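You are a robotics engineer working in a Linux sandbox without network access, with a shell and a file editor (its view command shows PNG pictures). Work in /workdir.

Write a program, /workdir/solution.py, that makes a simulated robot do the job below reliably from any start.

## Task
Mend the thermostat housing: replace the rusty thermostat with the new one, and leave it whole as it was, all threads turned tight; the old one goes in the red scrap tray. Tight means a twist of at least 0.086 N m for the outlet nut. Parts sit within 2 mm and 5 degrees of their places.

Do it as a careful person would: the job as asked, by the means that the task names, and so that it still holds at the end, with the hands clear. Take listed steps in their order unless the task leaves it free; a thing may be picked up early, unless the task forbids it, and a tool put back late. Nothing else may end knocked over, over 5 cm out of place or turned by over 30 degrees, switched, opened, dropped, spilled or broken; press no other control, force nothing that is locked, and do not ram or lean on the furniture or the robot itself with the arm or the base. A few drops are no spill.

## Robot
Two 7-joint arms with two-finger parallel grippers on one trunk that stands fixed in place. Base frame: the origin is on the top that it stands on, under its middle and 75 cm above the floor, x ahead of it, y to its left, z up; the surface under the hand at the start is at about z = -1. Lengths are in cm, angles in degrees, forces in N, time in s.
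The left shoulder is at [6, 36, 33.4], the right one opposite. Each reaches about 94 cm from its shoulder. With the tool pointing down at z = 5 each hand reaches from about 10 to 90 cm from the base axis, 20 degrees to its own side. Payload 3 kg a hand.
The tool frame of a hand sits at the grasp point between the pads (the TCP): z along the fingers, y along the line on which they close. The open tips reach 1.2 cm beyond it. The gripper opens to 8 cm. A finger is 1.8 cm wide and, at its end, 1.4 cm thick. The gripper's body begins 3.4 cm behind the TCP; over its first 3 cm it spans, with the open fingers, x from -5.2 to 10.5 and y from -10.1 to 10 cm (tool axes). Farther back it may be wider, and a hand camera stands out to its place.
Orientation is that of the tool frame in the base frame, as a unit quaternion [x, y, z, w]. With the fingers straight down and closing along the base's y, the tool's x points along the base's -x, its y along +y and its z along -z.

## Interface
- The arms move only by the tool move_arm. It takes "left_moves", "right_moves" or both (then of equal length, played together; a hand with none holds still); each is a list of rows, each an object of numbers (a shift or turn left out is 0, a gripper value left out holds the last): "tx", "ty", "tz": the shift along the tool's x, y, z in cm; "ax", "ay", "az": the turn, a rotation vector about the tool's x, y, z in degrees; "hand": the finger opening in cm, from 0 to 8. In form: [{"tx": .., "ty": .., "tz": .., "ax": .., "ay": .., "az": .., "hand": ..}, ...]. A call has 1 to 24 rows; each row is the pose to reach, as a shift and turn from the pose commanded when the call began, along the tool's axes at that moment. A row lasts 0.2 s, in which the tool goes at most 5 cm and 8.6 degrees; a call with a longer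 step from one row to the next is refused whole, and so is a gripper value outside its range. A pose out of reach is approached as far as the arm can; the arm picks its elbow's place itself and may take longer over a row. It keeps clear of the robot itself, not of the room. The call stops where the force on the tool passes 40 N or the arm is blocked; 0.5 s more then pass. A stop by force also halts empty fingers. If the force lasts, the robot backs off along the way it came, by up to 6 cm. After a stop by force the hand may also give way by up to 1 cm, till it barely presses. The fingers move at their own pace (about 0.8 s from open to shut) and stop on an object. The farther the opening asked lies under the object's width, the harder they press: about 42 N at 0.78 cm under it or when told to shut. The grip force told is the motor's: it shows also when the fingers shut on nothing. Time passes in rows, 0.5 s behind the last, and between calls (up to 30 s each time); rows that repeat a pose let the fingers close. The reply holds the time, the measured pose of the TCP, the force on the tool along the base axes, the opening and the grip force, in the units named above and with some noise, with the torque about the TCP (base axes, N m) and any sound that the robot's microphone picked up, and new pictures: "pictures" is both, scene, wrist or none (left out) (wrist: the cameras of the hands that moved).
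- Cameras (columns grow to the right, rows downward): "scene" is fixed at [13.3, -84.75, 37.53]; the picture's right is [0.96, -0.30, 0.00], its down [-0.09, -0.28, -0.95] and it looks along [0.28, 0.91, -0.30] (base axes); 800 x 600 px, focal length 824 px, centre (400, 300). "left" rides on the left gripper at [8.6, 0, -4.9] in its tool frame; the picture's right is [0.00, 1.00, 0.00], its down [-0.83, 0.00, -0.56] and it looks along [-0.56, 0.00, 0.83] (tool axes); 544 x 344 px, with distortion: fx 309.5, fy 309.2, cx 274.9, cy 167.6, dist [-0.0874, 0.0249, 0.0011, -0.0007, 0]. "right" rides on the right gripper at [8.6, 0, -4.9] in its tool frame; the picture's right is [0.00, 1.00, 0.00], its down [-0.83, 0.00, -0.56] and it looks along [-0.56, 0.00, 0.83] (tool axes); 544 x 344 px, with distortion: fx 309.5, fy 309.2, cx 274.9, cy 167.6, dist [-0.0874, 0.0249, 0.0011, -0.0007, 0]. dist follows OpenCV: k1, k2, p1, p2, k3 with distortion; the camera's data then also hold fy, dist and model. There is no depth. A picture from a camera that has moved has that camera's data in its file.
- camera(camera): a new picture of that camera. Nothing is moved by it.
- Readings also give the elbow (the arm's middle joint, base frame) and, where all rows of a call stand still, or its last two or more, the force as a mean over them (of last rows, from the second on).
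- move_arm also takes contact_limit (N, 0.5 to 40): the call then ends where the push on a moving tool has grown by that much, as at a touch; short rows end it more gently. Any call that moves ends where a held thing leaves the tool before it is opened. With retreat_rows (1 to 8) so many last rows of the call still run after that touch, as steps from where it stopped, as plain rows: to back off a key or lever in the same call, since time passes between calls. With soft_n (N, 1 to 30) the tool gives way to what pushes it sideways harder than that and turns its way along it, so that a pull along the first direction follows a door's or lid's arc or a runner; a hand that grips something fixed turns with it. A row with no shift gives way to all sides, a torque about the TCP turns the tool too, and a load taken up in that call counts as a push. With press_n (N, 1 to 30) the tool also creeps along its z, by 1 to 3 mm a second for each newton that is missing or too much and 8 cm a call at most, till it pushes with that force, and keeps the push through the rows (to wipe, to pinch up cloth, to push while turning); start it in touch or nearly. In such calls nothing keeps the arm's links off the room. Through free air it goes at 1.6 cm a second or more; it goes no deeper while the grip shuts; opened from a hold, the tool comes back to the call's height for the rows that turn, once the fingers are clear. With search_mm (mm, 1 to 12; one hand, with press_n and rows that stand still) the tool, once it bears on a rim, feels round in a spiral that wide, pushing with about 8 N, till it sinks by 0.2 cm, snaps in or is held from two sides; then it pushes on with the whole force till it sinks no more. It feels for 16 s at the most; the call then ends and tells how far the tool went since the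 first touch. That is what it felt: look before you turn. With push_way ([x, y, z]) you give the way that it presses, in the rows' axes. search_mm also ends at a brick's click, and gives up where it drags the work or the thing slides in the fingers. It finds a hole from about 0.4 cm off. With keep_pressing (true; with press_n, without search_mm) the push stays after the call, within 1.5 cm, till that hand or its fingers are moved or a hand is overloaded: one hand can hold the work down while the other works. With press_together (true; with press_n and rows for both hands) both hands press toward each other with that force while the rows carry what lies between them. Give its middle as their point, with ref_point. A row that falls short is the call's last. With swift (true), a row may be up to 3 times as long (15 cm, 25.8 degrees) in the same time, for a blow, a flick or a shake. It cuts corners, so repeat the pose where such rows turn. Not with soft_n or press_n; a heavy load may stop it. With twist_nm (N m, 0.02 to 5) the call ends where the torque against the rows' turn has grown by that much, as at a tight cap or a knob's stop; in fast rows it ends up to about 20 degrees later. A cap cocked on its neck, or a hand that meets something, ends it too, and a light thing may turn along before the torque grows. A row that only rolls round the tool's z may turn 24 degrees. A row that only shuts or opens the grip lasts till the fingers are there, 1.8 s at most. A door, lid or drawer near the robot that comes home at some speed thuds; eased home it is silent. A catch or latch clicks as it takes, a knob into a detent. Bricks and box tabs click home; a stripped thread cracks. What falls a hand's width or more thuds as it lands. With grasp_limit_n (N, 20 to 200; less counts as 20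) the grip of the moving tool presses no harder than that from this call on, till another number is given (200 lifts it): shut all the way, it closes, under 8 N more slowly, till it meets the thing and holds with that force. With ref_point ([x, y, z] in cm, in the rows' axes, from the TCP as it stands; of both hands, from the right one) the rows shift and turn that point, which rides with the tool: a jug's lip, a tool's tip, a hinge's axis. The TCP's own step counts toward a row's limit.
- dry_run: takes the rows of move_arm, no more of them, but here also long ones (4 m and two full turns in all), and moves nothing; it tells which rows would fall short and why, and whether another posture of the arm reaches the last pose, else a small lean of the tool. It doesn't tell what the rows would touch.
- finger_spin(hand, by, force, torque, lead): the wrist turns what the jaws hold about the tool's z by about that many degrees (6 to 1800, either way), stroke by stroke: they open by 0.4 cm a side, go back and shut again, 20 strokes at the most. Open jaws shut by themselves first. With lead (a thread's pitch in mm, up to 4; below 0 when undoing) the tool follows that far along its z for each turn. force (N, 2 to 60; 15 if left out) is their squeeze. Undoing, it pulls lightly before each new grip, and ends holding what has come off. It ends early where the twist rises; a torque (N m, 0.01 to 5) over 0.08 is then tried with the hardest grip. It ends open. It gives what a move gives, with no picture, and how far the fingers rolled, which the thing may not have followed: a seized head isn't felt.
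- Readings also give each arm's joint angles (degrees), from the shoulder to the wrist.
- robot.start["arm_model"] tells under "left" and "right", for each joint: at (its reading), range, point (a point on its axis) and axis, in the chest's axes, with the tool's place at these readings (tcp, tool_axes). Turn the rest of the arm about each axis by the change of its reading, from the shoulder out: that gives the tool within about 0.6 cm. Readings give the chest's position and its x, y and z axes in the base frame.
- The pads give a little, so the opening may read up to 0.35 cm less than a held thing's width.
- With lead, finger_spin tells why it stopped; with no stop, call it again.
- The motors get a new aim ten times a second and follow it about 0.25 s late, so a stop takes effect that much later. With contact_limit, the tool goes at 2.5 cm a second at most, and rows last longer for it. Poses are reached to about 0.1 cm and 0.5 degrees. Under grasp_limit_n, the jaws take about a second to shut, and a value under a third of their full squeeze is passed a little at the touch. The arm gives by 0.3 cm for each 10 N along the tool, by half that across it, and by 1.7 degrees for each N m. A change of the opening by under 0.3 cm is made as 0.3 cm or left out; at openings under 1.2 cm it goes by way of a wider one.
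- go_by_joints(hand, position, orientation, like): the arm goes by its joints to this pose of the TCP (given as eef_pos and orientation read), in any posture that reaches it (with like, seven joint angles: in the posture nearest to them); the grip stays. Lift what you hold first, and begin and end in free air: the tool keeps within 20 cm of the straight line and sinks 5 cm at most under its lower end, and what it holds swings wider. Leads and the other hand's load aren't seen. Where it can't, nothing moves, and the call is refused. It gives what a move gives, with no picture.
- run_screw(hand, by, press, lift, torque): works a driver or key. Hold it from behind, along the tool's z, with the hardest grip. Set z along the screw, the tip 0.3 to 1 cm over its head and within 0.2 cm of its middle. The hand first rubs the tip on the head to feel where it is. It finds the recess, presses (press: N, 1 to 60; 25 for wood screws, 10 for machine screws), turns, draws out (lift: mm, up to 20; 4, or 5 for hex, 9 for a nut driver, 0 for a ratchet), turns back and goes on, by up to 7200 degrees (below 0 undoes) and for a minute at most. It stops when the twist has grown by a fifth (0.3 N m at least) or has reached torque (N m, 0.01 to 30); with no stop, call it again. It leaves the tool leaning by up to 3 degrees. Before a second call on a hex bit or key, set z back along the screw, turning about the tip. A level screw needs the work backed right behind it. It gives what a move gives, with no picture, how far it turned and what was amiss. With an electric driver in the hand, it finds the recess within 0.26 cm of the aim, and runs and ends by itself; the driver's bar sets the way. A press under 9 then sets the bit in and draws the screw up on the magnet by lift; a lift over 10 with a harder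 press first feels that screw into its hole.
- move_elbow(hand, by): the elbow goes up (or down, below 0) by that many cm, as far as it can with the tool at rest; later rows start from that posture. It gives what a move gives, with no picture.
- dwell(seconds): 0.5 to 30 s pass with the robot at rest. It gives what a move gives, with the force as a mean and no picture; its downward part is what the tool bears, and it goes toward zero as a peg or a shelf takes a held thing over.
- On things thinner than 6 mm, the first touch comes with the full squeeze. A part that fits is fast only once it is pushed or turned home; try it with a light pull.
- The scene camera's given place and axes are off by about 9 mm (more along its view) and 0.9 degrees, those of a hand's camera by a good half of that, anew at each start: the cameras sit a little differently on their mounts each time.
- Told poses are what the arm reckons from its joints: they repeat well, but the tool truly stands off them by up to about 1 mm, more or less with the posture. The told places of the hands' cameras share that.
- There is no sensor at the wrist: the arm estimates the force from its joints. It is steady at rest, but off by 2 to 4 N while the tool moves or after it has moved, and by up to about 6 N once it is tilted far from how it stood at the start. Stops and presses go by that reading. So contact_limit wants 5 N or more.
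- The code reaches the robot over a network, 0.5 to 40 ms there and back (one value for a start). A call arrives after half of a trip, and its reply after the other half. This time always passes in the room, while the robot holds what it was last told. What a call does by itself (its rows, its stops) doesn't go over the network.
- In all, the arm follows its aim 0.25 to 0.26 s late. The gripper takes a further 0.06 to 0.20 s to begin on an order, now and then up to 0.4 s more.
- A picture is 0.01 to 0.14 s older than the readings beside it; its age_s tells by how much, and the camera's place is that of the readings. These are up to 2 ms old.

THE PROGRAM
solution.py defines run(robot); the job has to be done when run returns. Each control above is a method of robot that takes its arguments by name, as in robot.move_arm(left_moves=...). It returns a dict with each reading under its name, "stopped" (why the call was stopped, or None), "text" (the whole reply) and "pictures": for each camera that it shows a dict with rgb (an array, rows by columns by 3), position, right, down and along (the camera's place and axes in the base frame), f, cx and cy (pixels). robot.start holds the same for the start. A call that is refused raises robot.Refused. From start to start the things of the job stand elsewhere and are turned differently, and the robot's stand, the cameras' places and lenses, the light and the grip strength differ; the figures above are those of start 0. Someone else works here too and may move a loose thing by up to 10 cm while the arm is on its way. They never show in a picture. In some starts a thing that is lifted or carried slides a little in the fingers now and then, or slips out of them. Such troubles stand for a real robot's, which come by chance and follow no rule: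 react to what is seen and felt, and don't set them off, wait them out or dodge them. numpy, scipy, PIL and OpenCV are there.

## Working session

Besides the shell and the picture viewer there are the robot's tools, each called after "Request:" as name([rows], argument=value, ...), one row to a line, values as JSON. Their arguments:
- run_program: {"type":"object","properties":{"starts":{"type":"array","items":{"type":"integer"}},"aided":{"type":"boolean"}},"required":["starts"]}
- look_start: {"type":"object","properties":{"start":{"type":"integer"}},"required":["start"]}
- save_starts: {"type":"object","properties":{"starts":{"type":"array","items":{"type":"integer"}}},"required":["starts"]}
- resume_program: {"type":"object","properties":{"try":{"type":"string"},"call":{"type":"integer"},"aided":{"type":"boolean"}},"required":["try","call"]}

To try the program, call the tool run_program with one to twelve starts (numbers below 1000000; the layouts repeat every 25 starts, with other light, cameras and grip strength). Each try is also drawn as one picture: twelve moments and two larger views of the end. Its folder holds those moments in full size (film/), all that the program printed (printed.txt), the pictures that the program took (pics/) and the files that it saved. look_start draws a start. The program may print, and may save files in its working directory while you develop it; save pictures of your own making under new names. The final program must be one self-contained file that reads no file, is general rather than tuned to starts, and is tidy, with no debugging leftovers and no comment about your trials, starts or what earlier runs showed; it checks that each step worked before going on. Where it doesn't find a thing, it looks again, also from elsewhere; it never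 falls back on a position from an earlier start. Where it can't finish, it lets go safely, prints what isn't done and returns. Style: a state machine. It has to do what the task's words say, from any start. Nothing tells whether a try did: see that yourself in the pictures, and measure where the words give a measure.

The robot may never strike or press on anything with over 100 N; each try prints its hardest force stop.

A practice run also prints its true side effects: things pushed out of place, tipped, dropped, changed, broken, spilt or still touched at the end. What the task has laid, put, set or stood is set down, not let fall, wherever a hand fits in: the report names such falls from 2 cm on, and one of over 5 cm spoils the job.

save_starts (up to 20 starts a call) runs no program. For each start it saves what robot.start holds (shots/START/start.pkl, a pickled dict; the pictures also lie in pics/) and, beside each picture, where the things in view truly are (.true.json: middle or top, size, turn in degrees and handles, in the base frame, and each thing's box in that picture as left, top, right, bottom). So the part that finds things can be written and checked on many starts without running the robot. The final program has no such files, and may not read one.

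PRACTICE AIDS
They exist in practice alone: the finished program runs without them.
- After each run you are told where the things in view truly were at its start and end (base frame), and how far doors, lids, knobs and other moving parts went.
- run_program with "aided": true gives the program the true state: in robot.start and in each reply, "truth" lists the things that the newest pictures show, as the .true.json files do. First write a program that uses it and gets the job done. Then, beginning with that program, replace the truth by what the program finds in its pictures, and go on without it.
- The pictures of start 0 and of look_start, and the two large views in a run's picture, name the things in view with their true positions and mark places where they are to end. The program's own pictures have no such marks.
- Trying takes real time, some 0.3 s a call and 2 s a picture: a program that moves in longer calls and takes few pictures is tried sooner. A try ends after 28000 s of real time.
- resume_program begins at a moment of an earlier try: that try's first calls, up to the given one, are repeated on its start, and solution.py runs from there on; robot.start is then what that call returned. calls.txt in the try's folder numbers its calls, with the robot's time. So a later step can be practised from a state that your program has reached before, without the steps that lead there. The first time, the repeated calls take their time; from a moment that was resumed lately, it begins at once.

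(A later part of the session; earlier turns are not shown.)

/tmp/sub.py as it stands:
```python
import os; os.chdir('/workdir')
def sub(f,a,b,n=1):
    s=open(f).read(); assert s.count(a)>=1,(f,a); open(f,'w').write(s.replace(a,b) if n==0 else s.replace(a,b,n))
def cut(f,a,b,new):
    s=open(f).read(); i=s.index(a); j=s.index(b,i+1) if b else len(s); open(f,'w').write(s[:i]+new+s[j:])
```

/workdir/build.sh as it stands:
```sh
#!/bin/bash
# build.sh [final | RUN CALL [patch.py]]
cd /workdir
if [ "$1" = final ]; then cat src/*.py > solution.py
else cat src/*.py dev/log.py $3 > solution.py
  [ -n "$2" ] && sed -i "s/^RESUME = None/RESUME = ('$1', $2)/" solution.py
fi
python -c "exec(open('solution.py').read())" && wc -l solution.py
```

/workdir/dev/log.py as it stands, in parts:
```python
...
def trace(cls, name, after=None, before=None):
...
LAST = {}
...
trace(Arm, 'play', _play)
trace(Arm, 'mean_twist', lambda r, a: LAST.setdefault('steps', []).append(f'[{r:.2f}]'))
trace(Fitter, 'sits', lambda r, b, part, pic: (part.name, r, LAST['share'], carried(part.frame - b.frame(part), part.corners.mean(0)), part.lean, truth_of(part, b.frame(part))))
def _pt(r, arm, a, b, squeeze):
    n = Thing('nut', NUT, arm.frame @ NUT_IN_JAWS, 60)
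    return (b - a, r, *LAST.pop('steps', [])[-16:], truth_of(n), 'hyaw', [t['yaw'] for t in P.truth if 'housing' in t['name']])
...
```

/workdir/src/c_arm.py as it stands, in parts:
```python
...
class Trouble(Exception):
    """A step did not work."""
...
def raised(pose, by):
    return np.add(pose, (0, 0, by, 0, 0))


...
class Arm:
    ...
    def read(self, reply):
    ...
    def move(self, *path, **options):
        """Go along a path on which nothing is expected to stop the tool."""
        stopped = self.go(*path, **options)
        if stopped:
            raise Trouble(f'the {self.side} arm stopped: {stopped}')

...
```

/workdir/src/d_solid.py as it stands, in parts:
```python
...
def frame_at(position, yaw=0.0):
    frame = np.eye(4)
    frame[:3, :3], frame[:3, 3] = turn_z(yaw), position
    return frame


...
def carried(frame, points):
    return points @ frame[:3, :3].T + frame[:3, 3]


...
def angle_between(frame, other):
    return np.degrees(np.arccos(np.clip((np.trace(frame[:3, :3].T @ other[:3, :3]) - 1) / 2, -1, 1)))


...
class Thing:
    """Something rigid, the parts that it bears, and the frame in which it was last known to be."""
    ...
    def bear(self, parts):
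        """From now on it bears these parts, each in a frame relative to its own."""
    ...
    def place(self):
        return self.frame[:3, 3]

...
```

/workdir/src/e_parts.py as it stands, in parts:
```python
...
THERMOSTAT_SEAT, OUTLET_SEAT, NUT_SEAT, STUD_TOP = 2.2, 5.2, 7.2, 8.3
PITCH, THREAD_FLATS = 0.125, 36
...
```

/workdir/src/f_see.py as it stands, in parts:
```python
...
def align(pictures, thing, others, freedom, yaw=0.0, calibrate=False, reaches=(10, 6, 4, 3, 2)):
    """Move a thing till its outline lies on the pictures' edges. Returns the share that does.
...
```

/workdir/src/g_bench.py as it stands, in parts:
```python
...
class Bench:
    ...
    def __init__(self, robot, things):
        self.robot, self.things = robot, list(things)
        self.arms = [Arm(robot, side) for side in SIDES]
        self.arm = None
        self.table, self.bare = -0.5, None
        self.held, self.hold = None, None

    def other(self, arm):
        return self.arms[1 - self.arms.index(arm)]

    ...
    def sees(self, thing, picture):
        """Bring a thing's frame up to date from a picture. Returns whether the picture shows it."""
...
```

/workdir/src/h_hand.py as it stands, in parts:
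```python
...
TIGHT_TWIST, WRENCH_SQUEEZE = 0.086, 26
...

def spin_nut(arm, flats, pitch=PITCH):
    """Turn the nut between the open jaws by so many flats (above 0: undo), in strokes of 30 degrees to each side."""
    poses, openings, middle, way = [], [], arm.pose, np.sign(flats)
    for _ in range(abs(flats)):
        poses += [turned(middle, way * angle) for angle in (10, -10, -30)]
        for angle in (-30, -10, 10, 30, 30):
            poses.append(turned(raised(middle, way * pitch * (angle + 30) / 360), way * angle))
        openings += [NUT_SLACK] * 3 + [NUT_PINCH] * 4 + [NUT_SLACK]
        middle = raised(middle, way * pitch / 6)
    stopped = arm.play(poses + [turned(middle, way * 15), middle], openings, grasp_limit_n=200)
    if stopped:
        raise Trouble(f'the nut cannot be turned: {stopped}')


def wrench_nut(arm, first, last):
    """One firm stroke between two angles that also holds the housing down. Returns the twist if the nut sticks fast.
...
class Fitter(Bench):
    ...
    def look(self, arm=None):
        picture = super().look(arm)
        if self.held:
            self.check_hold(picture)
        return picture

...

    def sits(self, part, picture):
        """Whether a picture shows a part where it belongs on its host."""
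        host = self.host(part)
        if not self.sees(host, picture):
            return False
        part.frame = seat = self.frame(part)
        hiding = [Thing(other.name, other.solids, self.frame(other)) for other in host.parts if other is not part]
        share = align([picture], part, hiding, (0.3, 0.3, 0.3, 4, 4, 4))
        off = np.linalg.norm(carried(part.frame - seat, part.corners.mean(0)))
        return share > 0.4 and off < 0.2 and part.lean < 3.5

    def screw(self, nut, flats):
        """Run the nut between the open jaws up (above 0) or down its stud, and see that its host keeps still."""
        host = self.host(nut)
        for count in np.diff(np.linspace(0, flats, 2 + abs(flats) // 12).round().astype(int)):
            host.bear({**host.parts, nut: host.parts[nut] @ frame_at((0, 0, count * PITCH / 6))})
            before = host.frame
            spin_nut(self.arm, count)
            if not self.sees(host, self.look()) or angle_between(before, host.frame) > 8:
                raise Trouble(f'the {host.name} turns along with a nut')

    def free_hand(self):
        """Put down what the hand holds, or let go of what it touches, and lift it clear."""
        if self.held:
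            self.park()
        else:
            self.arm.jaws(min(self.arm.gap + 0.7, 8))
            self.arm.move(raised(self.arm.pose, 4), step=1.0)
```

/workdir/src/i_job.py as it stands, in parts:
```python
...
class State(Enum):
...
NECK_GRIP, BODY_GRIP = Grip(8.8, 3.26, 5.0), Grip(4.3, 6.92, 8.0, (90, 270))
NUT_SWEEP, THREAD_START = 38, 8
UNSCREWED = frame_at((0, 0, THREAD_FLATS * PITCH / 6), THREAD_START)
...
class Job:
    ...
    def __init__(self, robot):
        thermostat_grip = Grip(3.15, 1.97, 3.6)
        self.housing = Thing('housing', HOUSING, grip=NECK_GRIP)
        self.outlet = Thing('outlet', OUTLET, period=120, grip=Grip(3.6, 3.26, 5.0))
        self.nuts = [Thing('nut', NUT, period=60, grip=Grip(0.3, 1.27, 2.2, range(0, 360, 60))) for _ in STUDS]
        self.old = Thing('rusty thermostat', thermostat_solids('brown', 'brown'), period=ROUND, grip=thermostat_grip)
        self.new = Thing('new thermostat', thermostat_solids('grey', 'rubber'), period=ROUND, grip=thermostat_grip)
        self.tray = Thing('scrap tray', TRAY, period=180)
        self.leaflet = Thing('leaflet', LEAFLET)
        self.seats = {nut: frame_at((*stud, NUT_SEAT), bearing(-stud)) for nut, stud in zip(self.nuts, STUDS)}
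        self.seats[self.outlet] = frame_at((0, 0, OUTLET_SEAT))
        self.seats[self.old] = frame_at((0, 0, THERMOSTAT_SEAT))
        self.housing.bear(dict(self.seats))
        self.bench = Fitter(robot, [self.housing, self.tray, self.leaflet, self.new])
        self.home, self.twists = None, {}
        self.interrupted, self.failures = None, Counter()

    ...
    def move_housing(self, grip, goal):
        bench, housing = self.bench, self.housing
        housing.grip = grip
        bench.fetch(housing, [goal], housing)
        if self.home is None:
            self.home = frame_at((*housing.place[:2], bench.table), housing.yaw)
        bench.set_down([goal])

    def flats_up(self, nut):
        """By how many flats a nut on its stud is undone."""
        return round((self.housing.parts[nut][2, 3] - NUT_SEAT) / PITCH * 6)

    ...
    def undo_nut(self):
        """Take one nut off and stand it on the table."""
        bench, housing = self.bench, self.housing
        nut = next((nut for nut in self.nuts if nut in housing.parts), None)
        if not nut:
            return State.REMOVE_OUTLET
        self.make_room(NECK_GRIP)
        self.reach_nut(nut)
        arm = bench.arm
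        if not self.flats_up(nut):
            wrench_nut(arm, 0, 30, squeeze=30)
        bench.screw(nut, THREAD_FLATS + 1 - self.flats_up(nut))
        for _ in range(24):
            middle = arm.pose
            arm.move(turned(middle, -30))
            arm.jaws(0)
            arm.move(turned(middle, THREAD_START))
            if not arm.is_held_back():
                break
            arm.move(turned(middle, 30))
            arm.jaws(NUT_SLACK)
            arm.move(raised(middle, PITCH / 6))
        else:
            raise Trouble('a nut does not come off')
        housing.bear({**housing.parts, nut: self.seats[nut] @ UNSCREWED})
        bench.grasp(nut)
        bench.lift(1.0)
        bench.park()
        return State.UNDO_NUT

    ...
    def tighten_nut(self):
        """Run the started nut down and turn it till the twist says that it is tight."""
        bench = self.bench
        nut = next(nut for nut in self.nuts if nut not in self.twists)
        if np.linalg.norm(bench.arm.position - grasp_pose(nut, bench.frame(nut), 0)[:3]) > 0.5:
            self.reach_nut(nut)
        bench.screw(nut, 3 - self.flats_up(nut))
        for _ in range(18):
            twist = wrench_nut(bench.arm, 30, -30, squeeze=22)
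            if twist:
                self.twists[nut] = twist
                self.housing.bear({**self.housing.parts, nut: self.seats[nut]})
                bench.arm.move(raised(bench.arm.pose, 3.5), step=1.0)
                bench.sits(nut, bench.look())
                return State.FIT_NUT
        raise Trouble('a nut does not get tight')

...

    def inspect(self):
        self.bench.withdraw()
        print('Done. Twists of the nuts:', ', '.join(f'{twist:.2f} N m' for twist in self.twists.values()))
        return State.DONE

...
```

```bash
cd /workdir && cat > /tmp/e1.py <<'EOF'
exec(open('/tmp/sub.py').read())
H,J,L='src/h_hand.py','src/i_job.py','dev/log.py'
sub(H,"def spin_nut(arm, flats, pitch=PITCH):","def spin_nut(arm, flats):")
sub(H,"way * pitch","way * PITCH",0)
cut(H,"    def sits(self, part, picture):","    def free_hand(self):",'''    def sits(self, part, picture):
        """Whether a picture shows a part where it belongs on its host."""
        host = self.host(part)
        if not self.sees(host, picture):
            return False
        part.frame = seat = self.frame(part)
        hiding = [Thing(other.name, other.solids, self.frame(other)) for other in host.parts if other is not part]
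        wide = part.radius > 2
        share = align([picture], part, hiding, (0.3 * wide, 0.3 * wide, 0.3, 4 * wide, 4 * wide, 4))
        off = np.linalg.norm(carried(part.frame - seat, part.corners.mean(0)))
        return share > 0.4 and off < 0.2 and part.lean < 3.5

    def check_still(self, host):
        """See that a host has not turned along with a nut."""
        before = host.frame
        if not self.sees(host, self.look()) or angle_between(before, host.frame) > 8:
            self.homes.setdefault(host, before)
            raise Trouble(f'the {host.name} turns along with a nut')

    def note_turn(self, nut, flats):
        host = self.host(nut)
        frame = host.parts[nut].copy()
        frame[2, 3] = max(frame[2, 3] + flats * PITCH / 6, NUT_SEAT)
        host.bear({**host.parts, nut: frame})
        self.check_still(host)

    def screw(self, nut, flats):
        """Run the nut between the open jaws up (above 0) or down its stud."""
        for count in np.diff(np.linspace(0, flats, 2 + abs(flats) // 12).round().astype(int)):
            spin_nut(self.arm, count)
            self.note_turn(nut, count)

''')
sub('src/g_bench.py',"        self.held, self.hold = None, None\n","        self.held, self.hold = None, None\n        self.homes = {}\n")
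sub(J,"        self.home, self.twists = None, {}\n","        self.twists = {}\n")
sub(J,"""        if self.home is None:
            self.home = frame_at((*housing.place[:2], bench.table), housing.yaw)
""","""        bench.homes.setdefault(housing, frame_at((*housing.place[:2], bench.table), housing.yaw))
""")
sub(J,"wrench_nut(arm, 0, 30, squeeze=30)","wrench_nut(arm, 0, 30)")
cut(J,"        bench.screw(nut, 3 - self.flats_up(nut))","    def inspect(self):",'''        bench.screw(nut, min(LAST_FLATS - self.flats_up(nut), 0))
        for _ in range(3 * LAST_FLATS):
            twist = wrench_nut(bench.arm, 30, -30)
            bench.note_turn(nut, -1)
            if twist > 1.2 * TIGHT_TWIST:
                self.twists[nut] = twist
                self.housing.bear({**self.housing.parts, nut: self.seats[nut]})
                bench.arm.move(raised(bench.arm.pose, 3.5), step=1.0)
                bench.sits(nut, bench.look())
                return State.FIT_NUT
        raise Trouble('a nut does not get tight')

    def put_back(self):
        """Return the housing to where it was taken from."""
        if self.housing in self.bench.homes:
            self.move_housing(NECK_GRIP, self.bench.homes[self.housing])
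        return State.INSPECT

''')
sub(J,"NUT_SWEEP, THREAD_START = 38, 8","NUT_SWEEP, THREAD_START, LAST_FLATS = 38, 8, 9")
sub(L,"trace(Arm, 'mean_twist', lambda r, a: LAST.setdefault('steps', []).append(f'[{r:.2f}]'))\n","")
sub(L,"def _pt(r, arm, a, b, squeeze):","def _pt(r, arm, a, b):")
EOF
python /tmp/e1.py && ./build.sh && cat dev/layouts.py | head -30; python dev/layouts.py 2>/dev/null | head -40
```

```text
1630 solution.py
LAY = {"0": {"c": [21.3, -6.3], "yaw": -86.0, "new": [22.6, -26.7], "tray": [17.3, 9.8, -78.0], "leaf": [49.9, -9.6, -67.0]}, "1": {"c": [20.5, -11.4], "yaw": -72.0, "new": [33.2, -25.9], "tray": [15.0, 21.2, -80.0], "leaf": [50.0, -8.7, -75.0]}, "2": {"c": [19.9, -11.3], "yaw": -105.0, "new": [22.9, -30.5], "tray": [19.8, 11.5, -87.0], "leaf": [47.7, -26.1, -80.0]}, "3": {"c": [11.8, 16.5], "yaw": -48.0, "new": [16.4, -3.9], "tray": [25.7, 36.3, -96.0], "leaf": [51.0, 16.9, -84.0]}, "4": {"c": [22.1, -21.2], "yaw": -59.0, "new": [27.1, -37.0], "tray": [17.6, 10.2, -77.0], "leaf": [43.4, -2.7, -66.0]}, "5": {"c": [18.8, 12.2], "yaw": -154.0, "new": [10.3, -10.1], "tray": [29.1, 39.6, -105.0], "leaf": [44.5, -4.2, -107.0]}, "6": {"c": [7.5, -13.8], "yaw": -22.0, "new": [26.5, -10.4], "tray": [11.4, 13.3, -81.0], "leaf": [44.8, -17.0, -87.0]}, "57": {"c": [18.0, 17.1], "yaw": 42.0, "new": [2.8, 17.6], "tray": [4.4, -14.3, 84.0], "leaf": None}, "8": {"c": [21.1, -2.3], "yaw": -116.0, "new": [11.7, -22.4], "tray": [19.6, 18.7, -88.0], "leaf": [44.7, 0.2, -85.0]}, "9": {"c": [22.6, -11.1], "yaw": -99.0, "new": [9.5, -22.5], "tray": [24.7, 16.0, -99.0], "leaf": [48.5, -13.6, -91.0]}, "10": {"c": [10.3, 17.8], "yaw": -31.0, "new": [15.1, -2.2], "tray": [22.1, 38.9, -92.0], "leaf": [49.5, 12.5, -83.0]}, "11": {"c": [22.3, -17.9], "yaw": -42.0, "new":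 [7.0, -11.3], "tray": [21.3, 19.6, -93.0], "leaf": [45.1, -4.1, -90.0]}, "37": {"c": [8.7, 17.2], "yaw": -68.0, "new": [11.5, -7.4], "tray": [24.6, 41.8, -98.0], "leaf": [49.6, 22.5, -104.0]}, "13": {"c": [18.5, 17.9], "yaw": 43.0, "new": [0.6, 16.2], "tray": [10.4, -11.9, 91.0], "leaf": None}, "38": {"c": [11.5, -17.5], "yaw": -137.0, "new": [29.4, -15.9], "tray": [19.6, 12.3, -89.0], "leaf": [49.3, -2.8, -90.0]}, "14": {"c": [16.2, -17.3], "yaw": -125.0, "new": [32.4, -11.2], "tray": [23.3, 26.6, -94.0], "leaf": [52.5, 8.3, -91.0]}, "15": {"c": [9.8, -19.4], "yaw": -67.0, "new": [24.4, -46.2], "tray": [21.1, 7.2, -102.0], "leaf": [44.0, -22.3, -95.0]}, "16": {"c": [18.7, -11.6], "yaw": -146.0, "new": [18.9, -29.1], "tray": [20.5, 8.0, -93.0], "leaf": [47.3, -20.4, -91.0]}, "17": {"c": [16.2, 11.1], "yaw": -120.0, "new": [11.5, -20.8], "tray": [25.6, 29.3, -103.0], "leaf": [44.2, -12.4, -106.0]}, "18": {"c": [10.8, -16.9], "yaw": -101.0, "new": [20.4, 6.1], "tray": [13.8, 19.0, -81.0], "leaf": [45.0, 2.6, -78.0]}, "19": {"c": [16.7, 14.3], "yaw": -68.0, "new": [20.6, -4.9], "tray": [27.3, 36.6, -101.0], "leaf": [48.7, -5.7, -100.0]}, "20": {"c": [20.8, -4.6], "yaw": -100.0, "new": [21.8, -21.1], "tray": [20.6, 20.0, -90.0], "leaf": [46.0, -7.5, -86.0]}, "21": {"c": [22.4, -8.3], "yaw": -112.0, "new": [3.1, -16.3], "tray": [19.8, 18.9, -90.0], "leaf": [43.8, 4.1, -86.0]}, "22": {"c": [20.4, -18.9], "yaw": -153.0, "new": [22.0, -38.8], "tray": None, "leaf": [42.9, -1.2, -81.0]}, "23": {"c": [16.1, 10.0], "yaw": 119.0, "new": [-1.4, 19.8], "tray": [3.3, -13.8, -173.0], "leaf": None}, "24": {"c": [23.9, -3.3], "yaw": -78.0, "new": [13.0, -22.4], "tray": None, "leaf": [46.0, 0.0, -101.0]}}
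```

Request:
run_program(starts=[5,6,8,10,15,17,18,23], aided=true)

```text
start 5: the program ran to its end; ended at 693 s after 402 calls; force stops 0; side effects: th new is still touched; picture: runs/028_start5/film.png
truly, at the start (base frame, cm): thermostat housing middle [18.1, 12.6, 3.8], turned -154.0 degrees; new thermostat middle [10.3, -10.1, 1.7], turned -71.0 degrees; water outlet middle [19.3, 11.1, 7.8], turned -154.0 degrees; outlet nut middle [20.9, 7.7, 7.4], turned -154.0 degrees; scrap top [29.1, 39.6, 0.0], turned -105.0 degrees; leaflet middle [44.5, -4.2, 12.9], turned -107.0 degrees; red scrap tray middle [29.1, 39.6, 1.1], turned -105.0 degrees
truly, at the end (base frame, cm): thermostat housing middle [21.1, 12.3, 3.8], turned -150.0 degrees; new thermostat middle [20.9, -8.6, 12.4], turned -115.0 degrees; water outlet middle [42.6, 31.9, 2.6], turned -150.0 degrees; outlet nut middle [21.9, -2.0, 0.2], turned -26.0 degrees; outlet nut middle [32.1, 23.1, 0.2], turned -27.0 degrees; outlet nut middle [27.0, 1.0, 0.2], turned -84.0 degrees; rusty thermostat middle [28.6, 37.6, 2.1], turned 92.0 degrees; scrap top [29.1, 39.6, 0.0], turned -105.0 degrees; leaflet middle [44.5, -4.2, 12.9], turned -107.0 degrees
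UNDO_NUT: the right arm stopped: stopped in row 12 (right hand): the force on the tool changed by as much as was asked; the commanded pose now lies on the row's line, as far along as the tool got
FIT_NEW: it found no way there; nothing moved
RECOVER: it found no way there; nothing moved
RECOVER: it found no way there; nothing moved
RECOVER: it found no way there; nothing moved
RECOVER: it found no way there; nothing moved
RECOVER: it found no way there; nothing moved
RECOVER: it found no way there; nothing moved
Not done: fit new, fit outlet, fit nut, tighten nut, put back, inspect

start 6: the program ran to its end; ended at 1170 s after 743 calls; force stops 9, the hardest at 56 N; side effects: none; picture: runs/028_start6/film.png
truly, at the start (base frame, cm): thermostat housing middle [7.6, -14.6, 4.1], turned -22.0 degrees; new thermostat middle [26.5, -10.4, 2.0], turned -109.0 degrees; water outlet middle [7.9, -12.7, 8.2], turned -22.0 degrees; outlet nut middle [9.3, -9.2, 7.7], turned -22.0 degrees; outlet nut middle [2.5, -14.5, 7.7], turned -22.0 degrees; outlet nut middle [10.5, -17.8, 7.7], turned -22.0 degrees; rusty thermostat middle [7.5, -13.8, 4.2], turned -22.0 degrees; scrap top [11.4, 13.3, 0.4], turned -81.0 degrees; leaflet middle [44.8, -17.0, 13.2], turned -87.0 degrees
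truly, at the end (base frame, cm): thermostat housing middle [24.8, 1.5, 4.1], turned -19.0 degrees; new thermostat middle [24.7, 2.3, 4.2], turned -158.0 degrees; water outlet middle [25.0, 3.4, 8.2], turned -19.0 degrees; outlet nut middle [26.3, 7.0, 7.7], turned 155.0 degrees; outlet nut middle [19.7, 1.3, 7.9], turned 72.0 degrees; outlet nut middle [15.0, -13.1, 0.5], turned 47.0 degrees; rusty thermostat middle [11.0, 15.3, 2.4], turned -151.0 degrees; scrap top [11.4, 13.3, 0.4], turned -81.0 degrees; leaflet middle [44.8, -17.0, 13.2], turned -87.0 degrees; red scrap tray middle [11.4, 13.3, 1.5], turned -81.0 degrees
UNDO_NUT: the left arm stopped: stopped in row 2 (left hand): the force on the tool passed its limit at 40 N (the readings are from after the stop); the commanded pose is now the measured one
UNDO_NUT: the left arm stopped: stopped in row 2 (left hand): the force on the tool passed its limit at 40 N (the readings are from after the stop); the commanded pose is now the measured one
TIGHTEN_NUT: the left arm stopped: stopped in row 2 (left hand): the force on the tool passed its limit at 52 N (the readings are from after the stop); the commanded pose is now the measured one
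TIGHTEN_NUT: the left arm stopped: stopped in row 2 (left hand): the force on the tool passed its limit at 40 N (the readings are from after the stop); the commanded pose is now the measured one
TIGHTEN_NUT: the left arm stopped: stopped in row 2 (left hand): the force on the tool passed its limit at 56 N (the readings are from after the stop); the commanded pose is now the measured one
TIGHTEN_NUT: the left arm stopped: stopped in row 2 (left hand): the force on the tool passed its limit at 46 N (the readings are from after the stop); the commanded pose is now the measured one
TIGHTEN_NUT: the left arm stopped: stopped in row 2 (left hand): the force on the tool passed its limit at 52 N (the readings are from after the stop); the commanded pose is now the measured one
TIGHTEN_NUT: the left arm stopped: stopped in row 2 (left hand): the force on the tool passed its limit at 40 N (the readings are from after the stop); the commanded pose is now the measured one
TIGHTEN_NUT: the left arm stopped: stopped in row 2 (left hand): the force on the tool passed its limit at 48 N (the readings are from after the stop); the commanded pose is now the measured one
Not done: tighten nut, put back, inspect

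start 8: the program ran to its end; ended at 1479 s after 987 calls; force stops 1, the hardest at 40 N; side effects: none; picture: runs/028_start8/film.png
truly, at the start (base frame, cm): thermostat housing middle [20.3, -2.4, 3.2], turned -116.0 degrees; new thermostat middle [11.7, -22.4, 1.1], turned 146.0 degrees; water outlet middle [22.2, -2.8, 7.2], turned -116.0 degrees; outlet nut middle [25.6, -4.5, 6.8], turned -116.0 degrees; outlet nut middle [20.8, 2.7, 6.8], turned -116.0 degrees; outlet nut middle [17.0, -5.1, 6.8], turned -116.0 degrees; scrap top [19.6, 18.7, -0.6], turned -88.0 degrees; leaflet middle [44.7, 0.2, 12.3], turned -85.0 degrees; red scrap tray middle [19.6, 18.7, 0.5], turned -88.0 degrees
truly, at the end (base frame, cm): thermostat housing middle [20.2, -2.4, 3.2], turned -116.0 degrees; water outlet middle [22.1, -2.9, 7.2], turned -115.0 degrees; outlet nut middle [25.5, -4.5, 6.8], turned 8.0 degrees; outlet nut middle [20.6, 2.7, 6.8], turned -5.0 degrees; outlet nut middle [16.8, -5.1, 6.8], turned -3.0 degrees; rusty thermostat middle [19.5, 18.3, 1.5], turned 162.0 degrees; scrap top [19.6, 18.7, -0.6], turned -88.0 degrees; leaflet middle [44.9, 0.1, 12.3], turned -84.0 degrees; red scrap tray middle [19.6, 18.7, 0.5], turned -88.0 degrees
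TIGHTEN_NUT: the left arm stopped: stopped in row 2 (left hand): the force on the tool passed its limit at 40 N (the readings are from after the stop); the commanded pose is now the measured one
Done. Twists of the nuts: 0.18 N m, 0.14 N m, 0.18 N m

start 10: the program ran to its end; ended at 195 s after 165 calls; force stops 0; side effects: none; picture: runs/028_start10/film.png
truly, at the start (base frame, cm): thermostat housing middle [10.4, 17.0, 3.7], turned -31.0 degrees; new thermostat middle [15.1, -2.2, 1.6], turned -39.0 degrees; water outlet middle [10.9, 18.8, 7.8], turned -31.0 degrees; outlet nut middle [12.9, 22.1, 7.3], turned -31.0 degrees; outlet nut middle [5.3, 17.8, 7.3], turned -31.0 degrees; outlet nut middle [12.8, 13.4, 7.3], turned -31.0 degrees; rusty thermostat middle [10.3, 17.8, 3.8], turned -31.0 degrees; scrap top [22.1, 38.9, 0.0], turned -92.0 degrees; leaflet middle [49.5, 12.5, 12.8], turned -83.0 degrees; red scrap tray middle [22.1, 38.9, 1.1], turned -92.0 degrees
truly, at the end (base frame, cm): thermostat housing middle [10.4, 17.0, 3.7], turned -31.0 degrees; new thermostat middle [15.1, -2.2, 1.6], turned -39.0 degrees; water outlet middle [10.9, 18.8, 7.8], turned -31.0 degrees; outlet nut middle [12.9, 22.1, 7.3], turned -31.0 degrees; outlet nut middle [5.3, 17.8, 7.3], turned -31.0 degrees; outlet nut middle [12.8, 13.4, 7.3], turned -31.0 degrees; rusty thermostat middle [10.3, 17.8, 3.8], turned -31.0 degrees; scrap top [22.1, 38.9, 0.0], turned -92.0 degrees; leaflet middle [49.5, 12.5, 12.8], turned -83.0 degrees
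CALIBRATE: the housing was not seen in one place from two sides
CALIBRATE: the housing was not seen in one place from two sides
CALIBRATE: the housing was not seen in one place from two sides
CALIBRATE: the housing was not seen in one place from two sides
CALIBRATE: the housing was not seen in one place from two sides
CALIBRATE: the housing was not seen in one place from two sides
CALIBRATE: the housing was not seen in one place from two sides
Not done: calibrate, undo nut, remove outlet, scrap old, fit new, fit outlet, fit nut, tighten nut, put back, inspect

start 15: the program ran to its end; ended at 289 s after 221 calls; force stops 0; side effects: none; picture: runs/028_start15/film.png
truly, at the start (base frame, cm): thermostat housing middle [9.4, -20.1, 3.9], turned -67.0 degrees; new thermostat middle [24.4, -46.2, 1.8], turned -147.0 degrees; water outlet middle [10.9, -18.9, 7.9], turned -67.0 degrees; outlet nut middle [14.4, -17.5, 7.5], turned -67.0 degrees; outlet nut middle [5.8, -16.4, 7.5], turned -67.0 degrees; outlet nut middle [9.2, -24.4, 7.5], turned -67.0 degrees; rusty thermostat middle [9.8, -19.4, 4.0], turned -67.0 degrees; scrap top [21.1, 7.2, 0.1], turned -102.0 degrees; leaflet middle [44.0, -22.3, 13.0], turned -95.0 degrees
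truly, at the end (base frame, cm): thermostat housing middle [9.4, -20.1, 3.9], turned -67.0 degrees; new thermostat middle [24.4, -46.2, 1.8], turned -147.0 degrees; water outlet middle [10.9, -18.9, 7.9], turned -67.0 degrees; outlet nut middle [14.4, -17.5, 7.5], turned -67.0 degrees; outlet nut middle [5.8, -16.4, 7.5], turned -67.0 degrees; outlet nut middle [9.2, -24.4, 7.5], turned -67.0 degrees; rusty thermostat middle [9.8, -19.4, 4.0], turned -67.0 degrees; scrap top [21.1, 7.2, 0.1], turned -102.0 degrees; red scrap tray middle [21.1, 7.2, 1.2], turned -102.0 degrees; leaflet middle [44.0, -22.3, 13.0], turned -95.0 degrees
CALIBRATE: the housing was not seen in one place from two sides
CALIBRATE: the housing was not seen in one place from two sides
CALIBRATE: the housing was not seen in one place from two sides
CALIBRATE: the housing was not seen in one place from two sides
CALIBRATE: the housing was not seen in one place from two sides
CALIBRATE: the housing was not seen in one place from two sides
CALIBRATE: the housing was not seen in one place from two sides
Not done: calibrate, undo nut, remove outlet, scrap old, fit new, fit outlet, fit nut, tighten nut, put back, inspect

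start 17: the program ran to its end; ended at 1137 s after 427 calls; force stops 0; side effects: none; picture: runs/028_start17/film.png
truly, at the start (base frame, cm): thermostat housing middle [15.4, 11.0, 3.5], turned -120.0 degrees; new thermostat middle [11.5, -20.8, 1.4], turned -92.0 degrees; water outlet middle [17.2, 10.5, 7.6], turned -120.0 degrees; outlet nut middle [20.5, 8.6, 7.1], turned -120.0 degrees; outlet nut middle [16.1, 16.1, 7.1], turned -120.0 degrees; leaflet middle [44.2, -12.4, 12.6], turned -106.0 degrees; red scrap tray middle [25.6, 29.3, 0.9], turned -103.0 degrees
truly, at the end (base frame, cm): thermostat housing middle [25.3, 11.0, 3.5], turned -119.0 degrees; new thermostat middle [26.0, 11.0, 3.6], turned -19.0 degrees; water outlet middle [43.1, 21.4, 2.4], turned -119.0 degrees; outlet nut middle [24.0, -5.0, -0.1], turned -51.0 degrees; outlet nut middle [34.0, 19.0, -0.1], turned 128.0 degrees; outlet nut middle [28.8, -8.0, -0.1], turned -51.0 degrees; rusty thermostat middle [25.5, 29.2, 1.8], turned -12.0 degrees; leaflet middle [44.2, -12.4, 12.6], turned -106.0 degrees; leaflet middle [15.5, -120.3, 12.6], turned -103.0 degrees
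FIT_OUTLET: the left arm stopped: stopped in row 4 (left hand): the force on the tool changed by as much as was asked; the commanded pose now lies on the row's line, as far along as the tool got
FIT_OUTLET: the left arm stopped: stopped in row 4 (left hand): the force on the tool changed by as much as was asked; the commanded pose now lies on the row's line, as far along as the tool got
FIT_OUTLET: the left arm stopped: stopped in row 4 (left hand): the force on the tool changed by as much as was asked; the commanded pose now lies on the row's line, as far along as the tool got
FIT_OUTLET: the left arm stopped: stopped in row 4 (left hand): the force on the tool changed by as much as was asked; the commanded pose now lies on the row's line, as far along as the tool got
FIT_OUTLET: the left arm stopped: stopped in row 4 (left hand): the force on the tool changed by as much as was asked; the commanded pose now lies on the row's line, as far along as the tool got
FIT_OUTLET: the left arm stopped: stopped in row 4 (left hand): the force on the tool changed by as much as was asked; the commanded pose now lies on the row's line, as far along as the tool got
FIT_OUTLET: the left arm stopped: stopped in row 4 (left hand): the force on the tool changed by as much as was asked; the commanded pose now lies on the row's line, as far along as the tool got
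Not done: fit outlet, fit nut, tighten nut, put back, inspect

start 18: the program ran to its end; ended at 1334 s after 829 calls; force stops 0; side effects: none; picture: runs/028_start18/film.png
truly, at the start (base frame, cm): thermostat housing middle [10.1, -17.2, 3.4], turned -101.0 degrees; new thermostat middle [20.4, 6.1, 1.3], turned -129.0 degrees; water outlet middle [12.0, -17.1, 7.4], turned -101.0 degrees; outlet nut middle [15.7, -17.8, 7.0], turned -101.0 degrees; outlet nut middle [9.1, -12.2, 7.0], turned -101.0 degrees; outlet nut middle [7.5, -20.7, 7.0], turned -101.0 degrees; scrap top [13.8, 19.0, -0.4], turned -81.0 degrees; leaflet middle [45.0, 2.6, 12.5], turned -78.0 degrees
truly, at the end (base frame, cm): thermostat housing middle [10.1, -17.2, 3.4], turned -102.0 degrees; water outlet middle [12.0, -17.2, 7.4], turned -101.0 degrees; outlet nut middle [15.7, -17.9, 7.0], turned 13.0 degrees; outlet nut middle [9.2, -12.2, 7.0], turned 18.0 degrees; outlet nut middle [7.5, -20.7, 7.0], turned 17.0 degrees; rusty thermostat middle [14.2, 16.9, 1.7], turned 149.0 degrees; scrap top [13.8, 19.0, -0.4], turned -81.0 degrees; leaflet middle [45.0, 2.6, 12.5], turned -78.0 degrees
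Done. Twists of the nuts: 0.22 N m, 0.21 N m, 0.20 N m

start 23: the program ran to its end; ended at 1401 s after 892 calls; force stops 0; side effects: none; picture: runs/028_start23/film.png
truly, at the start (base frame, cm): thermostat housing middle [16.5, 10.7, 3.2], turned 119.0 degrees; new thermostat middle [-1.4, 19.8, 1.1], turned 123.0 degrees; water outlet middle [15.1, 9.4, 7.2], turned 119.0 degrees; outlet nut middle [11.8, 7.5, 6.8], turned 119.0 degrees; outlet nut middle [20.4, 7.4, 6.8], turned 119.0 degrees; outlet nut middle [16.2, 15.0, 6.8], turned 119.0 degrees; rusty thermostat middle [16.1, 10.0, 3.3], turned 119.0 degrees; scrap top [3.3, -13.8, -0.6], turned -173.0 degrees
truly, at the end (base frame, cm): thermostat housing middle [16.6, 10.7, 3.2], turned 119.0 degrees; new thermostat middle [16.2, 9.9, 3.3], turned -111.0 degrees; water outlet middle [15.1, 9.4, 7.2], turned 119.0 degrees; outlet nut middle [11.8, 7.5, 6.8], turned -127.0 degrees; outlet nut middle [20.5, 7.4, 6.8], turned 56.0 degrees; outlet nut middle [16.3, 15.0, 6.8], turned -124.0 degrees; rusty thermostat middle [5.3, -13.7, 1.5], turned 97.0 degrees; scrap top [3.3, -13.8, -0.6], turned -173.0 degrees
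SCRAP_OLD: something stands where the rusty thermostat was to go
Done. Twists of the nuts: 0.20 N m, 0.21 N m, 0.16 N m
```

```bash
cd /workdir; head -50 runs/028_start10/log.txt | cut -c1-220; echo; head -40 runs/028_start15/log.txt | cut -c1-220
```

```text
   0      0  survey ========= cpu 0
   7      8   seat_camera left [-0.1 -0.1  0.3]
  14     17   seat_camera right [ 0.5   0.6  -0.45]
  14     17   spot housing 0.33 [10.71 17.78  0.21] 58.37 0.0 err [0.35 0.02 0.71] -0.6 tilt 0
  14     17   spot scrap tray 0.52 [22.3  38.77 -0.03] 90.26 0.0 err [ 0.2  -0.13  0.37] -87.7 tilt 0
  14     17   spot leaflet 0.37 [39.86 11.46  0.81] 7.39 0.0 err [-0.07  0.2   1.26] 0.4 tilt 0
  14     17   spot new thermostat 0.41 [15.34 -2.27 -0.42] -0.68 0.0 err [ 0.24 -0.07  0.06] 0.3 tilt 0
  14     17  calibrate ========= cpu 3
  14     17   take_up right
  21     37    approach right [10.54 17.42 14.21 65.    0.  ] cost r4 r4 l3 q [ 68.  16.  16. 130.  -8.  35.  26.]
  23     38     spot housing 0.21 [10.35 17.53  0.21] 59.57 0.0 err [ 0.01 -0.24  0.71] 0.6 tilt 0
  23     38    sees housing False 0.36 [10.71 17.78  0.21] 58.37 err [0.35 0.02 0.71] -0.6 tilt 0
  26     41    approach right [ 10.78  17.39  14.21 100.     0.  ] cost r3 q [ 65.  16.  20. 130. -10.  35.  -8.]
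  28     42     spot housing 0.21 [10.36 17.67  0.21] 58.2 0.0 err [-0.01 -0.09  0.71] -0.8 tilt 0
  28     42    sees housing False 0.38 [10.71 17.78  0.21] 58.37 err [0.35 0.02 0.71] -0.6 tilt 0
  31     46    approach right [ 14.86  17.78  14.21 180.     0.  ] cost r3 r2 l2 q [ 48.  19.  32. 128. -18.  37. -87.]
  33     47    sees housing True 0.48 [10.8  17.6   0.21] 59.05 err [ 0.44 -0.16  0.71] 0.1 tilt 0
  34     47    sees housing True 0.48 [10.79 17.61  0.21] 59.06 err [ 0.44 -0.15  0.71] 0.1 tilt 0
  34     47    TROUBLE in calibrate the housing was not seen in one place from two sides
CALIBRATE: the housing was not seen in one place from two sides
  34     47  recover ========= cpu 5
  36     50  calibrate ========= cpu 5
  36     50   take_up right
  42     60    approach right [10.63 17.24 14.21 65.    0.  ] cost r15 r4 r4 l3 q [ 69.  16.  16. 130.  -8.  35.  26.]
  44     61     spot housing 0.22 [10.21 17.6   0.21] 58.31 0.0 err [-0.15 -0.16  0.71] -0.7 tilt 0
  44     61    sees housing False 0.16 [10.79 17.61  0.21] 59.06 err [ 0.44 -0.15  0.71] 0.1 tilt 0
  47     64    approach right [ 10.86  17.21  14.21 100.     0.  ] cost r3 q [ 63.  16.  22. 130. -11.  35.  -8.]
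  49     65     spot housing 0.21 [10.25 17.52  0.21] 60.13 0.0 err [-0.09 -0.24  0.71] 1.1 tilt 0
  49     65    sees housing False 0.15 [10.79 17.61  0.21] 59.06 err [ 0.44 -0.15  0.71] 0.1 tilt 0
  52     70    approach right [ 14.94  17.61  14.21 180.     0.  ] cost r3 r2 l2 q [ 49.  19.  31. 128. -17.  37. -88.]
  54     70    sees housing True 0.48 [10.78 17.6   0.21] 59.04 err [ 0.42 -0.16  0.71] 0.0 tilt 0
  55     70    sees housing True 0.47 [10.78 17.6   0.21] 59.05 err [ 0.42 -0.16  0.71] 0.0 tilt 0
  55     70    TROUBLE in calibrate the housing was not seen in one place from two sides
CALIBRATE: the housing was not seen in one place from two sides
  55     70  recover ========= cpu 8
  57     73  calibrate ========= cpu 8
  57     73   take_up right
  63     83    approach right [10.61 17.24 14.21 65.    0.  ] cost r14 r4 r4 l3 q [ 68.  16.  16. 131.  -7.  35.  25.]
  65     84     spot housing 0.22 [10.16 17.63  0.21] 58.29 0.0 err [-0.2  -0.13  0.71] -0.7 tilt 0
  65     84    sees housing False 0.15 [10.78 17.6   0.21] 59.05 err [ 0.42 -0.16  0.71] 0.0 tilt 0
  68     88    approach right [ 10.85  17.2   14.21 100.     0.  ] cost r3 q [ 63.  16.  22. 130. -10.  35.  -8.]
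  70     88     spot housing 0.21 [10.21 17.52  0.21] 59.38 0.0 err [-0.14 -0.24  0.71] 0.4 tilt 0
  70     88    sees housing False 0.37 [10.78 17.6   0.21] 59.05 err [ 0.42 -0.16  0.71] 0.0 tilt 0
  73     93    approach right [ 14.93  17.6   14.21 180.     0.  ] cost r3 r2 l2 q [ 49.  19.  31. 128. -16.  37. -88.]
  75     94    sees housing True 0.47 [10.8  17.58  0.21] 59.08 err [ 0.44 -0.18  0.71] 0.1 tilt 0
  76     94    sees housing True 0.48 [10.8  17.58  0.21] 59.08 err [ 0.44 -0.18  0.71] 0.1 tilt 0
  76     94    TROUBLE in calibrate the housing was not seen in one place from two sides
CALIBRATE: the housing was not seen in one place from two sides
  76     94  recover ========= cpu 10
  78     96  calibrate ========= cpu 10

   0      0  survey ========= cpu 0
   7      8   seat_camera left [ 0.4 -0.3  0.3]
  14     17   seat_camera right [-0.1  -0.6   0.15]
  14     17   spot housing 0.37 [  9.38 -19.34  -0.78] 23.12 0.0 err [-0.43  0.12 -0.48] 0.1 tilt 0
  14     17   spot scrap tray 0.5 [20.91  7.47 -1.04] 78.13 0.0 
  14     17   spot leaflet 0.39 [ 34.23 -21.63  -1.21] -4.91 0.0 err [-0.15 -0.15 -0.96] 0.1 tilt 0
  14     17   spot new thermostat 0.51 [ 24.46 -46.44  -0.53] 0.04 0.0 err [ 0.06 -0.24 -0.25] 0.0 tilt 0
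  14     17  calibrate ========= cpu 3
  14     17   take_up left
  21     37    approach left [  9.31 -18.95  13.22 -80.     0.  ] cost l5 q [ 73.  19.  14. 127.  -7.  35.  12.]
  23     38     spot housing 0.27 [  9.92 -19.66  -0.78] 22.8 0.0 err [ 0.1  -0.2  -0.48] -0.2 tilt 0
  23     38    sees housing False 0.45 [  9.38 -19.34  -0.78] 23.12 err [-0.43  0.12 -0.48] 0.1 tilt 0
  26     40    approach left [   9.45  -18.95   13.22 -100.      0.  ] cost l4 q [ 69.  19.  17. 127.  -9.  35.  -7.]
  28     41     spot housing 0.22 [  9.76 -19.55  -0.78] 20.96 0.0 err [-0.08 -0.07 -0.48] -2.0 tilt 0
  28     41    sees housing False 0.15 [  9.38 -19.34  -0.78] 23.12 err [-0.43  0.12 -0.48] 0.1 tilt 0
  32     51    approach left [   9.58  -19.69   13.22 -240.      0.  ] cost l4 l2 r2 q [  86.   19.    0.  126.    0.   36. -154.]
  34     51     spot housing 0.19 [  9.68 -19.2   -0.78] 22.49 0.0 err [-0.14  0.26 -0.48] -0.5 tilt 0
  34     51    sees housing False 0.17 [  9.38 -19.34  -0.78] 23.12 err [-0.43  0.12 -0.48] 0.1 tilt 0
  35     51     spot housing 0.19 [  9.65 -19.18  -0.78] 22.58 0.0 err [-0.16  0.29 -0.48] -0.4 tilt 0
  35     51    sees housing False 0.17 [  9.38 -19.34  -0.78] 23.12 err [-0.43  0.12 -0.48] 0.1 tilt 0
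  35     51     take_up left
  42     64    approach left [  17.2     2.13   31.22 -110.      0.  ] cost l16 l1 r2 l18 q [ 72. -33.   0. 154.  -0.  59. -38.]
  43     64    sees housing True 0.82 [  9.31 -19.42  -0.78] 23.05 err [-0.5   0.04 -0.48] 0.1 tilt 0
  43     64    TROUBLE in calibrate the housing was not seen in one place from two sides
CALIBRATE: the housing was not seen in one place from two sides
  43     64  recover ========= cpu 6
  45     66  calibrate ========= cpu 6
  45     66   take_up left
  51     74    approach left [  9.24 -19.02  13.22 -80.     0.  ] cost l1 l5 l5 r5 q [ 73.  19.  13. 127.  -7.  35.  12.]
  53     75     spot housing 0.25 [  9.88 -19.58  -0.78] 22.41 0.0 err [ 0.06 -0.12 -0.48] -0.6 tilt 0
  53     75    sees housing False 0.45 [  9.31 -19.42  -0.78] 23.05 err [-0.5   0.04 -0.48] 0.1 tilt 0
  56     78    approach left [   9.38  -19.02   13.22 -100.      0.  ] cost l4 q [ 69.  19.  17. 127.  -9.  35.  -7.]
  58     79    sees housing True 0.45 [  9.54 -19.55  -0.78] 21.72 err [-0.29 -0.08 -0.48] -1.3 tilt 0
  62     88    approach left [   9.74  -19.9    13.22 -240.      0.  ] cost l4 l2 r2 q [  86.   19.    0.  125.    0.   35. -154.]
  64     89     spot housing 0.23 [  9.73 -19.31  -0.78] 22.49 0.0 err [-0.09  0.15 -0.48] -0.5 tilt 0
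  64     89    sees housing False 0.14 [  9.54 -19.55  -0.78] 21.72 err [-0.29 -0.08 -0.48] -1.3 tilt 0
  65     89     spot housing 0.23 [  9.73 -19.31  -0.78] 22.48 0.0 err [-0.09  0.15 -0.48] -0.5 tilt 0
  65     89    sees housing False 0.15 [  9.54 -19.55  -0.78] 21.72 err [-0.29 -0.08 -0.48] -1.3 tilt 0
  65     89     take_up left
  72    103    approach left [  17.35    1.92   31.22 -110.      0.  ] cost l17 l1 r2 l18 q [ 71. -33.   1. 154.   0.  59. -39.]
```

```bash
cd /workdir && grep -n "TROUBLE" runs/028_start5/log.txt | cut -c1-100; awk '/TROUBLE/{print NR; exit}' runs/028_start5/log.txt | { read n; sed -n "$((n-14)),$((n+14))p" runs/028_start5/log.txt | cut -c1-220; }; echo ...; tail -42 runs/028_start5/log.txt | head -26| cut -c1-220
```

```text
87: 223    511   TROUBLE in undo_nut the right arm stopped: stopped in row 12 (right hand): the forc
 179    374   settle [-0.06  0.03 -0.08] [-0.2  -0.11] F [-1.4 -0.6 -0.3]
 181    376   settle [-0.    0.05 -0.03] [-0.2  -0.11] F [-1.  -1.   0.4]
 189    386   wrench_nut 30 0.0 err [ 0.04  0.03 -0.08] -28.9 tilt 0 hyaw [-152.0]
 194    412   sees housing True 0.76 [22.08 11.77 -0.36] -60.85 err [0.09 0.01 0.04] 0.1 tilt 0
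 199    438   sees housing True 0.75 [21.93 11.87 -0.36] -60.15 err [0.04 0.1  0.04] 0.9 tilt 0
 204    466   sees housing True 0.76 [21.99 11.96 -0.36] -59.42 err [-0.    0.08  0.04] 0.6 tilt 0
 209    492   sees housing True 0.75 [21.82 12.01 -0.36] -58.76 err [0.03 0.12 0.04] 0.2 tilt 0
 213    498   go [ 0.02  0.03 -0.05] F [ 0.   0.  -0.6] 1.23
 214    499   go [ 0.01  0.04 -0.04] F [-0.4  0.8 -0.1] 1.23
 216    500   grasp nut 1.23 39.6 [-0.34  0.    1.49] F [-0.4  0.7 -0.1]
 218    501   check_hold nut 0.8 gap 1.23 fit [-0.34 -0.    1.44] [-0. -0. -0.] hold [-0.34  0.    1.49]  err [ 0.03  0.   -0.04] 3.2 tilt 0
 221    506   approach right [ 26.19   1.72  13.33 125.85   0.13] cost r13 r21 q [ 40.   2.  22. 152.  -2.  26. -62.]
 222    506   check_hold nut 0.91 gap 1.23 fit [-0.34 -0.    1.48] [0. 0. 0.] hold [-0.34  0.    1.49]  err [-0.02 -0.01 -0.  ] 3.0 tilt 0
 223    511     !! move_arm stopped in row 12 (right hand): the force on the tool changed by as much as was asked; the commanded pose now lies on the row's line, as far along as the tool got
 223    511   TROUBLE in undo_nut the right arm stopped: stopped in row 12 (right hand): the force on the tool changed by as much as was asked; the commanded pose now lies on the row's line, as far along as the tool got
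UNDO_NUT: the right arm stopped: stopped in row 12 (right hand): the force on the tool changed by as much as was asked; the commanded pose now lies on the row's line, as far along as the tool got
 223    511  recover ========= cpu 20
 226    515   approach right [  27.19    0.72   10.84 -234.41    0.13] cost r7 r21 q [ 36.   6.  22. 152.  -6.  23. -61.]
 227    515   check_hold nut 0.95 gap 1.23 fit [-0.34  0.    1.49] [-0.  0.  0.] hold [-0.34  0.    1.49]  err [0.05 0.   0.04] 3.1 tilt 0
 229    519   check_hold nut 0.92 gap 1.23 fit [-0.34  0.    1.45] [0. 0. 0.] hold [-0.34  0.    1.49]  err [0.03 0.   0.03] 3.1 tilt 0
 230    521   go [ 0.02 -0.06  0.1 ] F [0.9 0.7 2.1] 1.23
 234    525   sees nut True 0.96 [26.98  0.92 -0.36] 129.11 err [-0.02 -0.08 -0.01] 3.1 tilt 0
 234    525  undo_nut ========= cpu 22
 234    525  remove_outlet ========= cpu 22
 237    528   approach right [  21.82   12.01   13.34 -238.76    0.  ] cost r1 q [ 43.  14.  28. 136. -13.  33. -40.]
 238    528   sees housing True 0.87 [21.83 11.98 -0.36] -59.51 err [0.04 0.   0.04] 0.5 tilt 0
 240    528   sees housing True 0.88 [21.84 11.96 -0.36] -59.48 err [ 0.05 -0.01  0.04] 0.5 tilt 0
 241    529   settle [-0.03 -0.    0.  ] [0.04 0.43] F [-0.1 -1.2 -1.2]
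 243    532   settle [-0.02 -0.01 -0.05] [0.04 0.43] F [-1.4  0.2  0.3]
...
 343    638   sees new thermostat True 1.0 [ 16.93 -13.07  -0.36] -0.79 err [0.03 0.03 0.02] 0.2 tilt 0
 344    639   settle [-0.04 -0.01  0.01] [-0.1  -0.07] F [-1.2 -0.7 -0.1]
 348    642   settle [ 0.01  0.02 -0.09] [-0.1  -0.07] F [-1.6 -0.8 -0.4]
 350    643   grasp new thermostat 1.98 39.5 [-2.25 -0.    3.96] F [-1.4 -0.8 -0.2]
 352    644   check_hold new thermostat 0.9 gap 1.98 fit [-2.24  0.01  4.03] [0.1 1.1 0. ] hold [-2.25 -0.    3.96]  err [0.01 0.01 0.08] 0.2 tilt 0
 355    647   approach right [ 18.02 -12.98   5.69  39.11  29.93] cost r1 q [ 58.   7.   0. 161.  14.  42.   6.]
 356    647   check_hold new thermostat 0.89 gap 1.98 fit [-2.18  0.02  4.02] [0.1 0.9 0. ] hold [-2.25 -0.    3.96]  err [ 0.04 -0.03  0.07] 0.2 tilt 0
 358    648   check_hold new thermostat 0.9 gap 1.98 fit [-2.22 -0.01  4.03] [ 0.1  1.4 -0.2] hold [-2.25 -0.    3.96]  err [0.05 0.01 0.05] 0.2 tilt 0
 359    650   go [-0.    0.06  0.13] F [-3.  -2.1  3.7] 1.98
 363    653   sees new thermostat True 1.0 [ 17.98 -12.91  -0.36] 39.37 err [-0.02 -0.01  0.02] 0.4 tilt 0
 367    663   approach right [  17.98  -12.91    6.24 -160.63    0.  ] cost r0 r1 r2 l1 l2 q [ 40.  17.  32. 151. 148. -17.  82.]
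 368    663   sees new thermostat True 0.99 [ 17.92 -12.97  -0.36] 39.36 err [-0.08 -0.07  0.02] 0.4 tilt 0
 370    664   sees new thermostat True 0.98 [ 17.94 -12.96  -0.36] 39.65 err [-0.06 -0.06  0.02] -0.3 tilt 0
 372    665   settle [ 0.01  0.06 -0.04] [-0.07 -0.13] F [-0.6  0.6  0.5]
 374    667   settle [ 0.05 -0.01 -0.02] [ 0.04 -0.02] F [-1.6 -1.4  0.6]
 376    668   grasp new thermostat 1.98 40.4 [-0.08 -0.    4.33] F [-1.5 -1.3  0.6]
 378    669   check_hold new thermostat 0.86 gap 1.98 fit [-0.04 -0.01  4.22] [ 0.  -0.3  0.1] hold [-0.08 -0.    4.33] SLID err [-0.01 -0.06  0.09] 0.5 tilt 0
 378    669    take_up right
FIT_NEW: it found no way there; nothing moved
 381    673  recover ========= cpu 42
 381    673    take_up right
RECOVER: it found no way there; nothing moved
 384    676  recover ========= cpu 43
 384    676    take_up right
RECOVER: it found no way there; nothing moved
 387    679  recover ========= cpu 45
```

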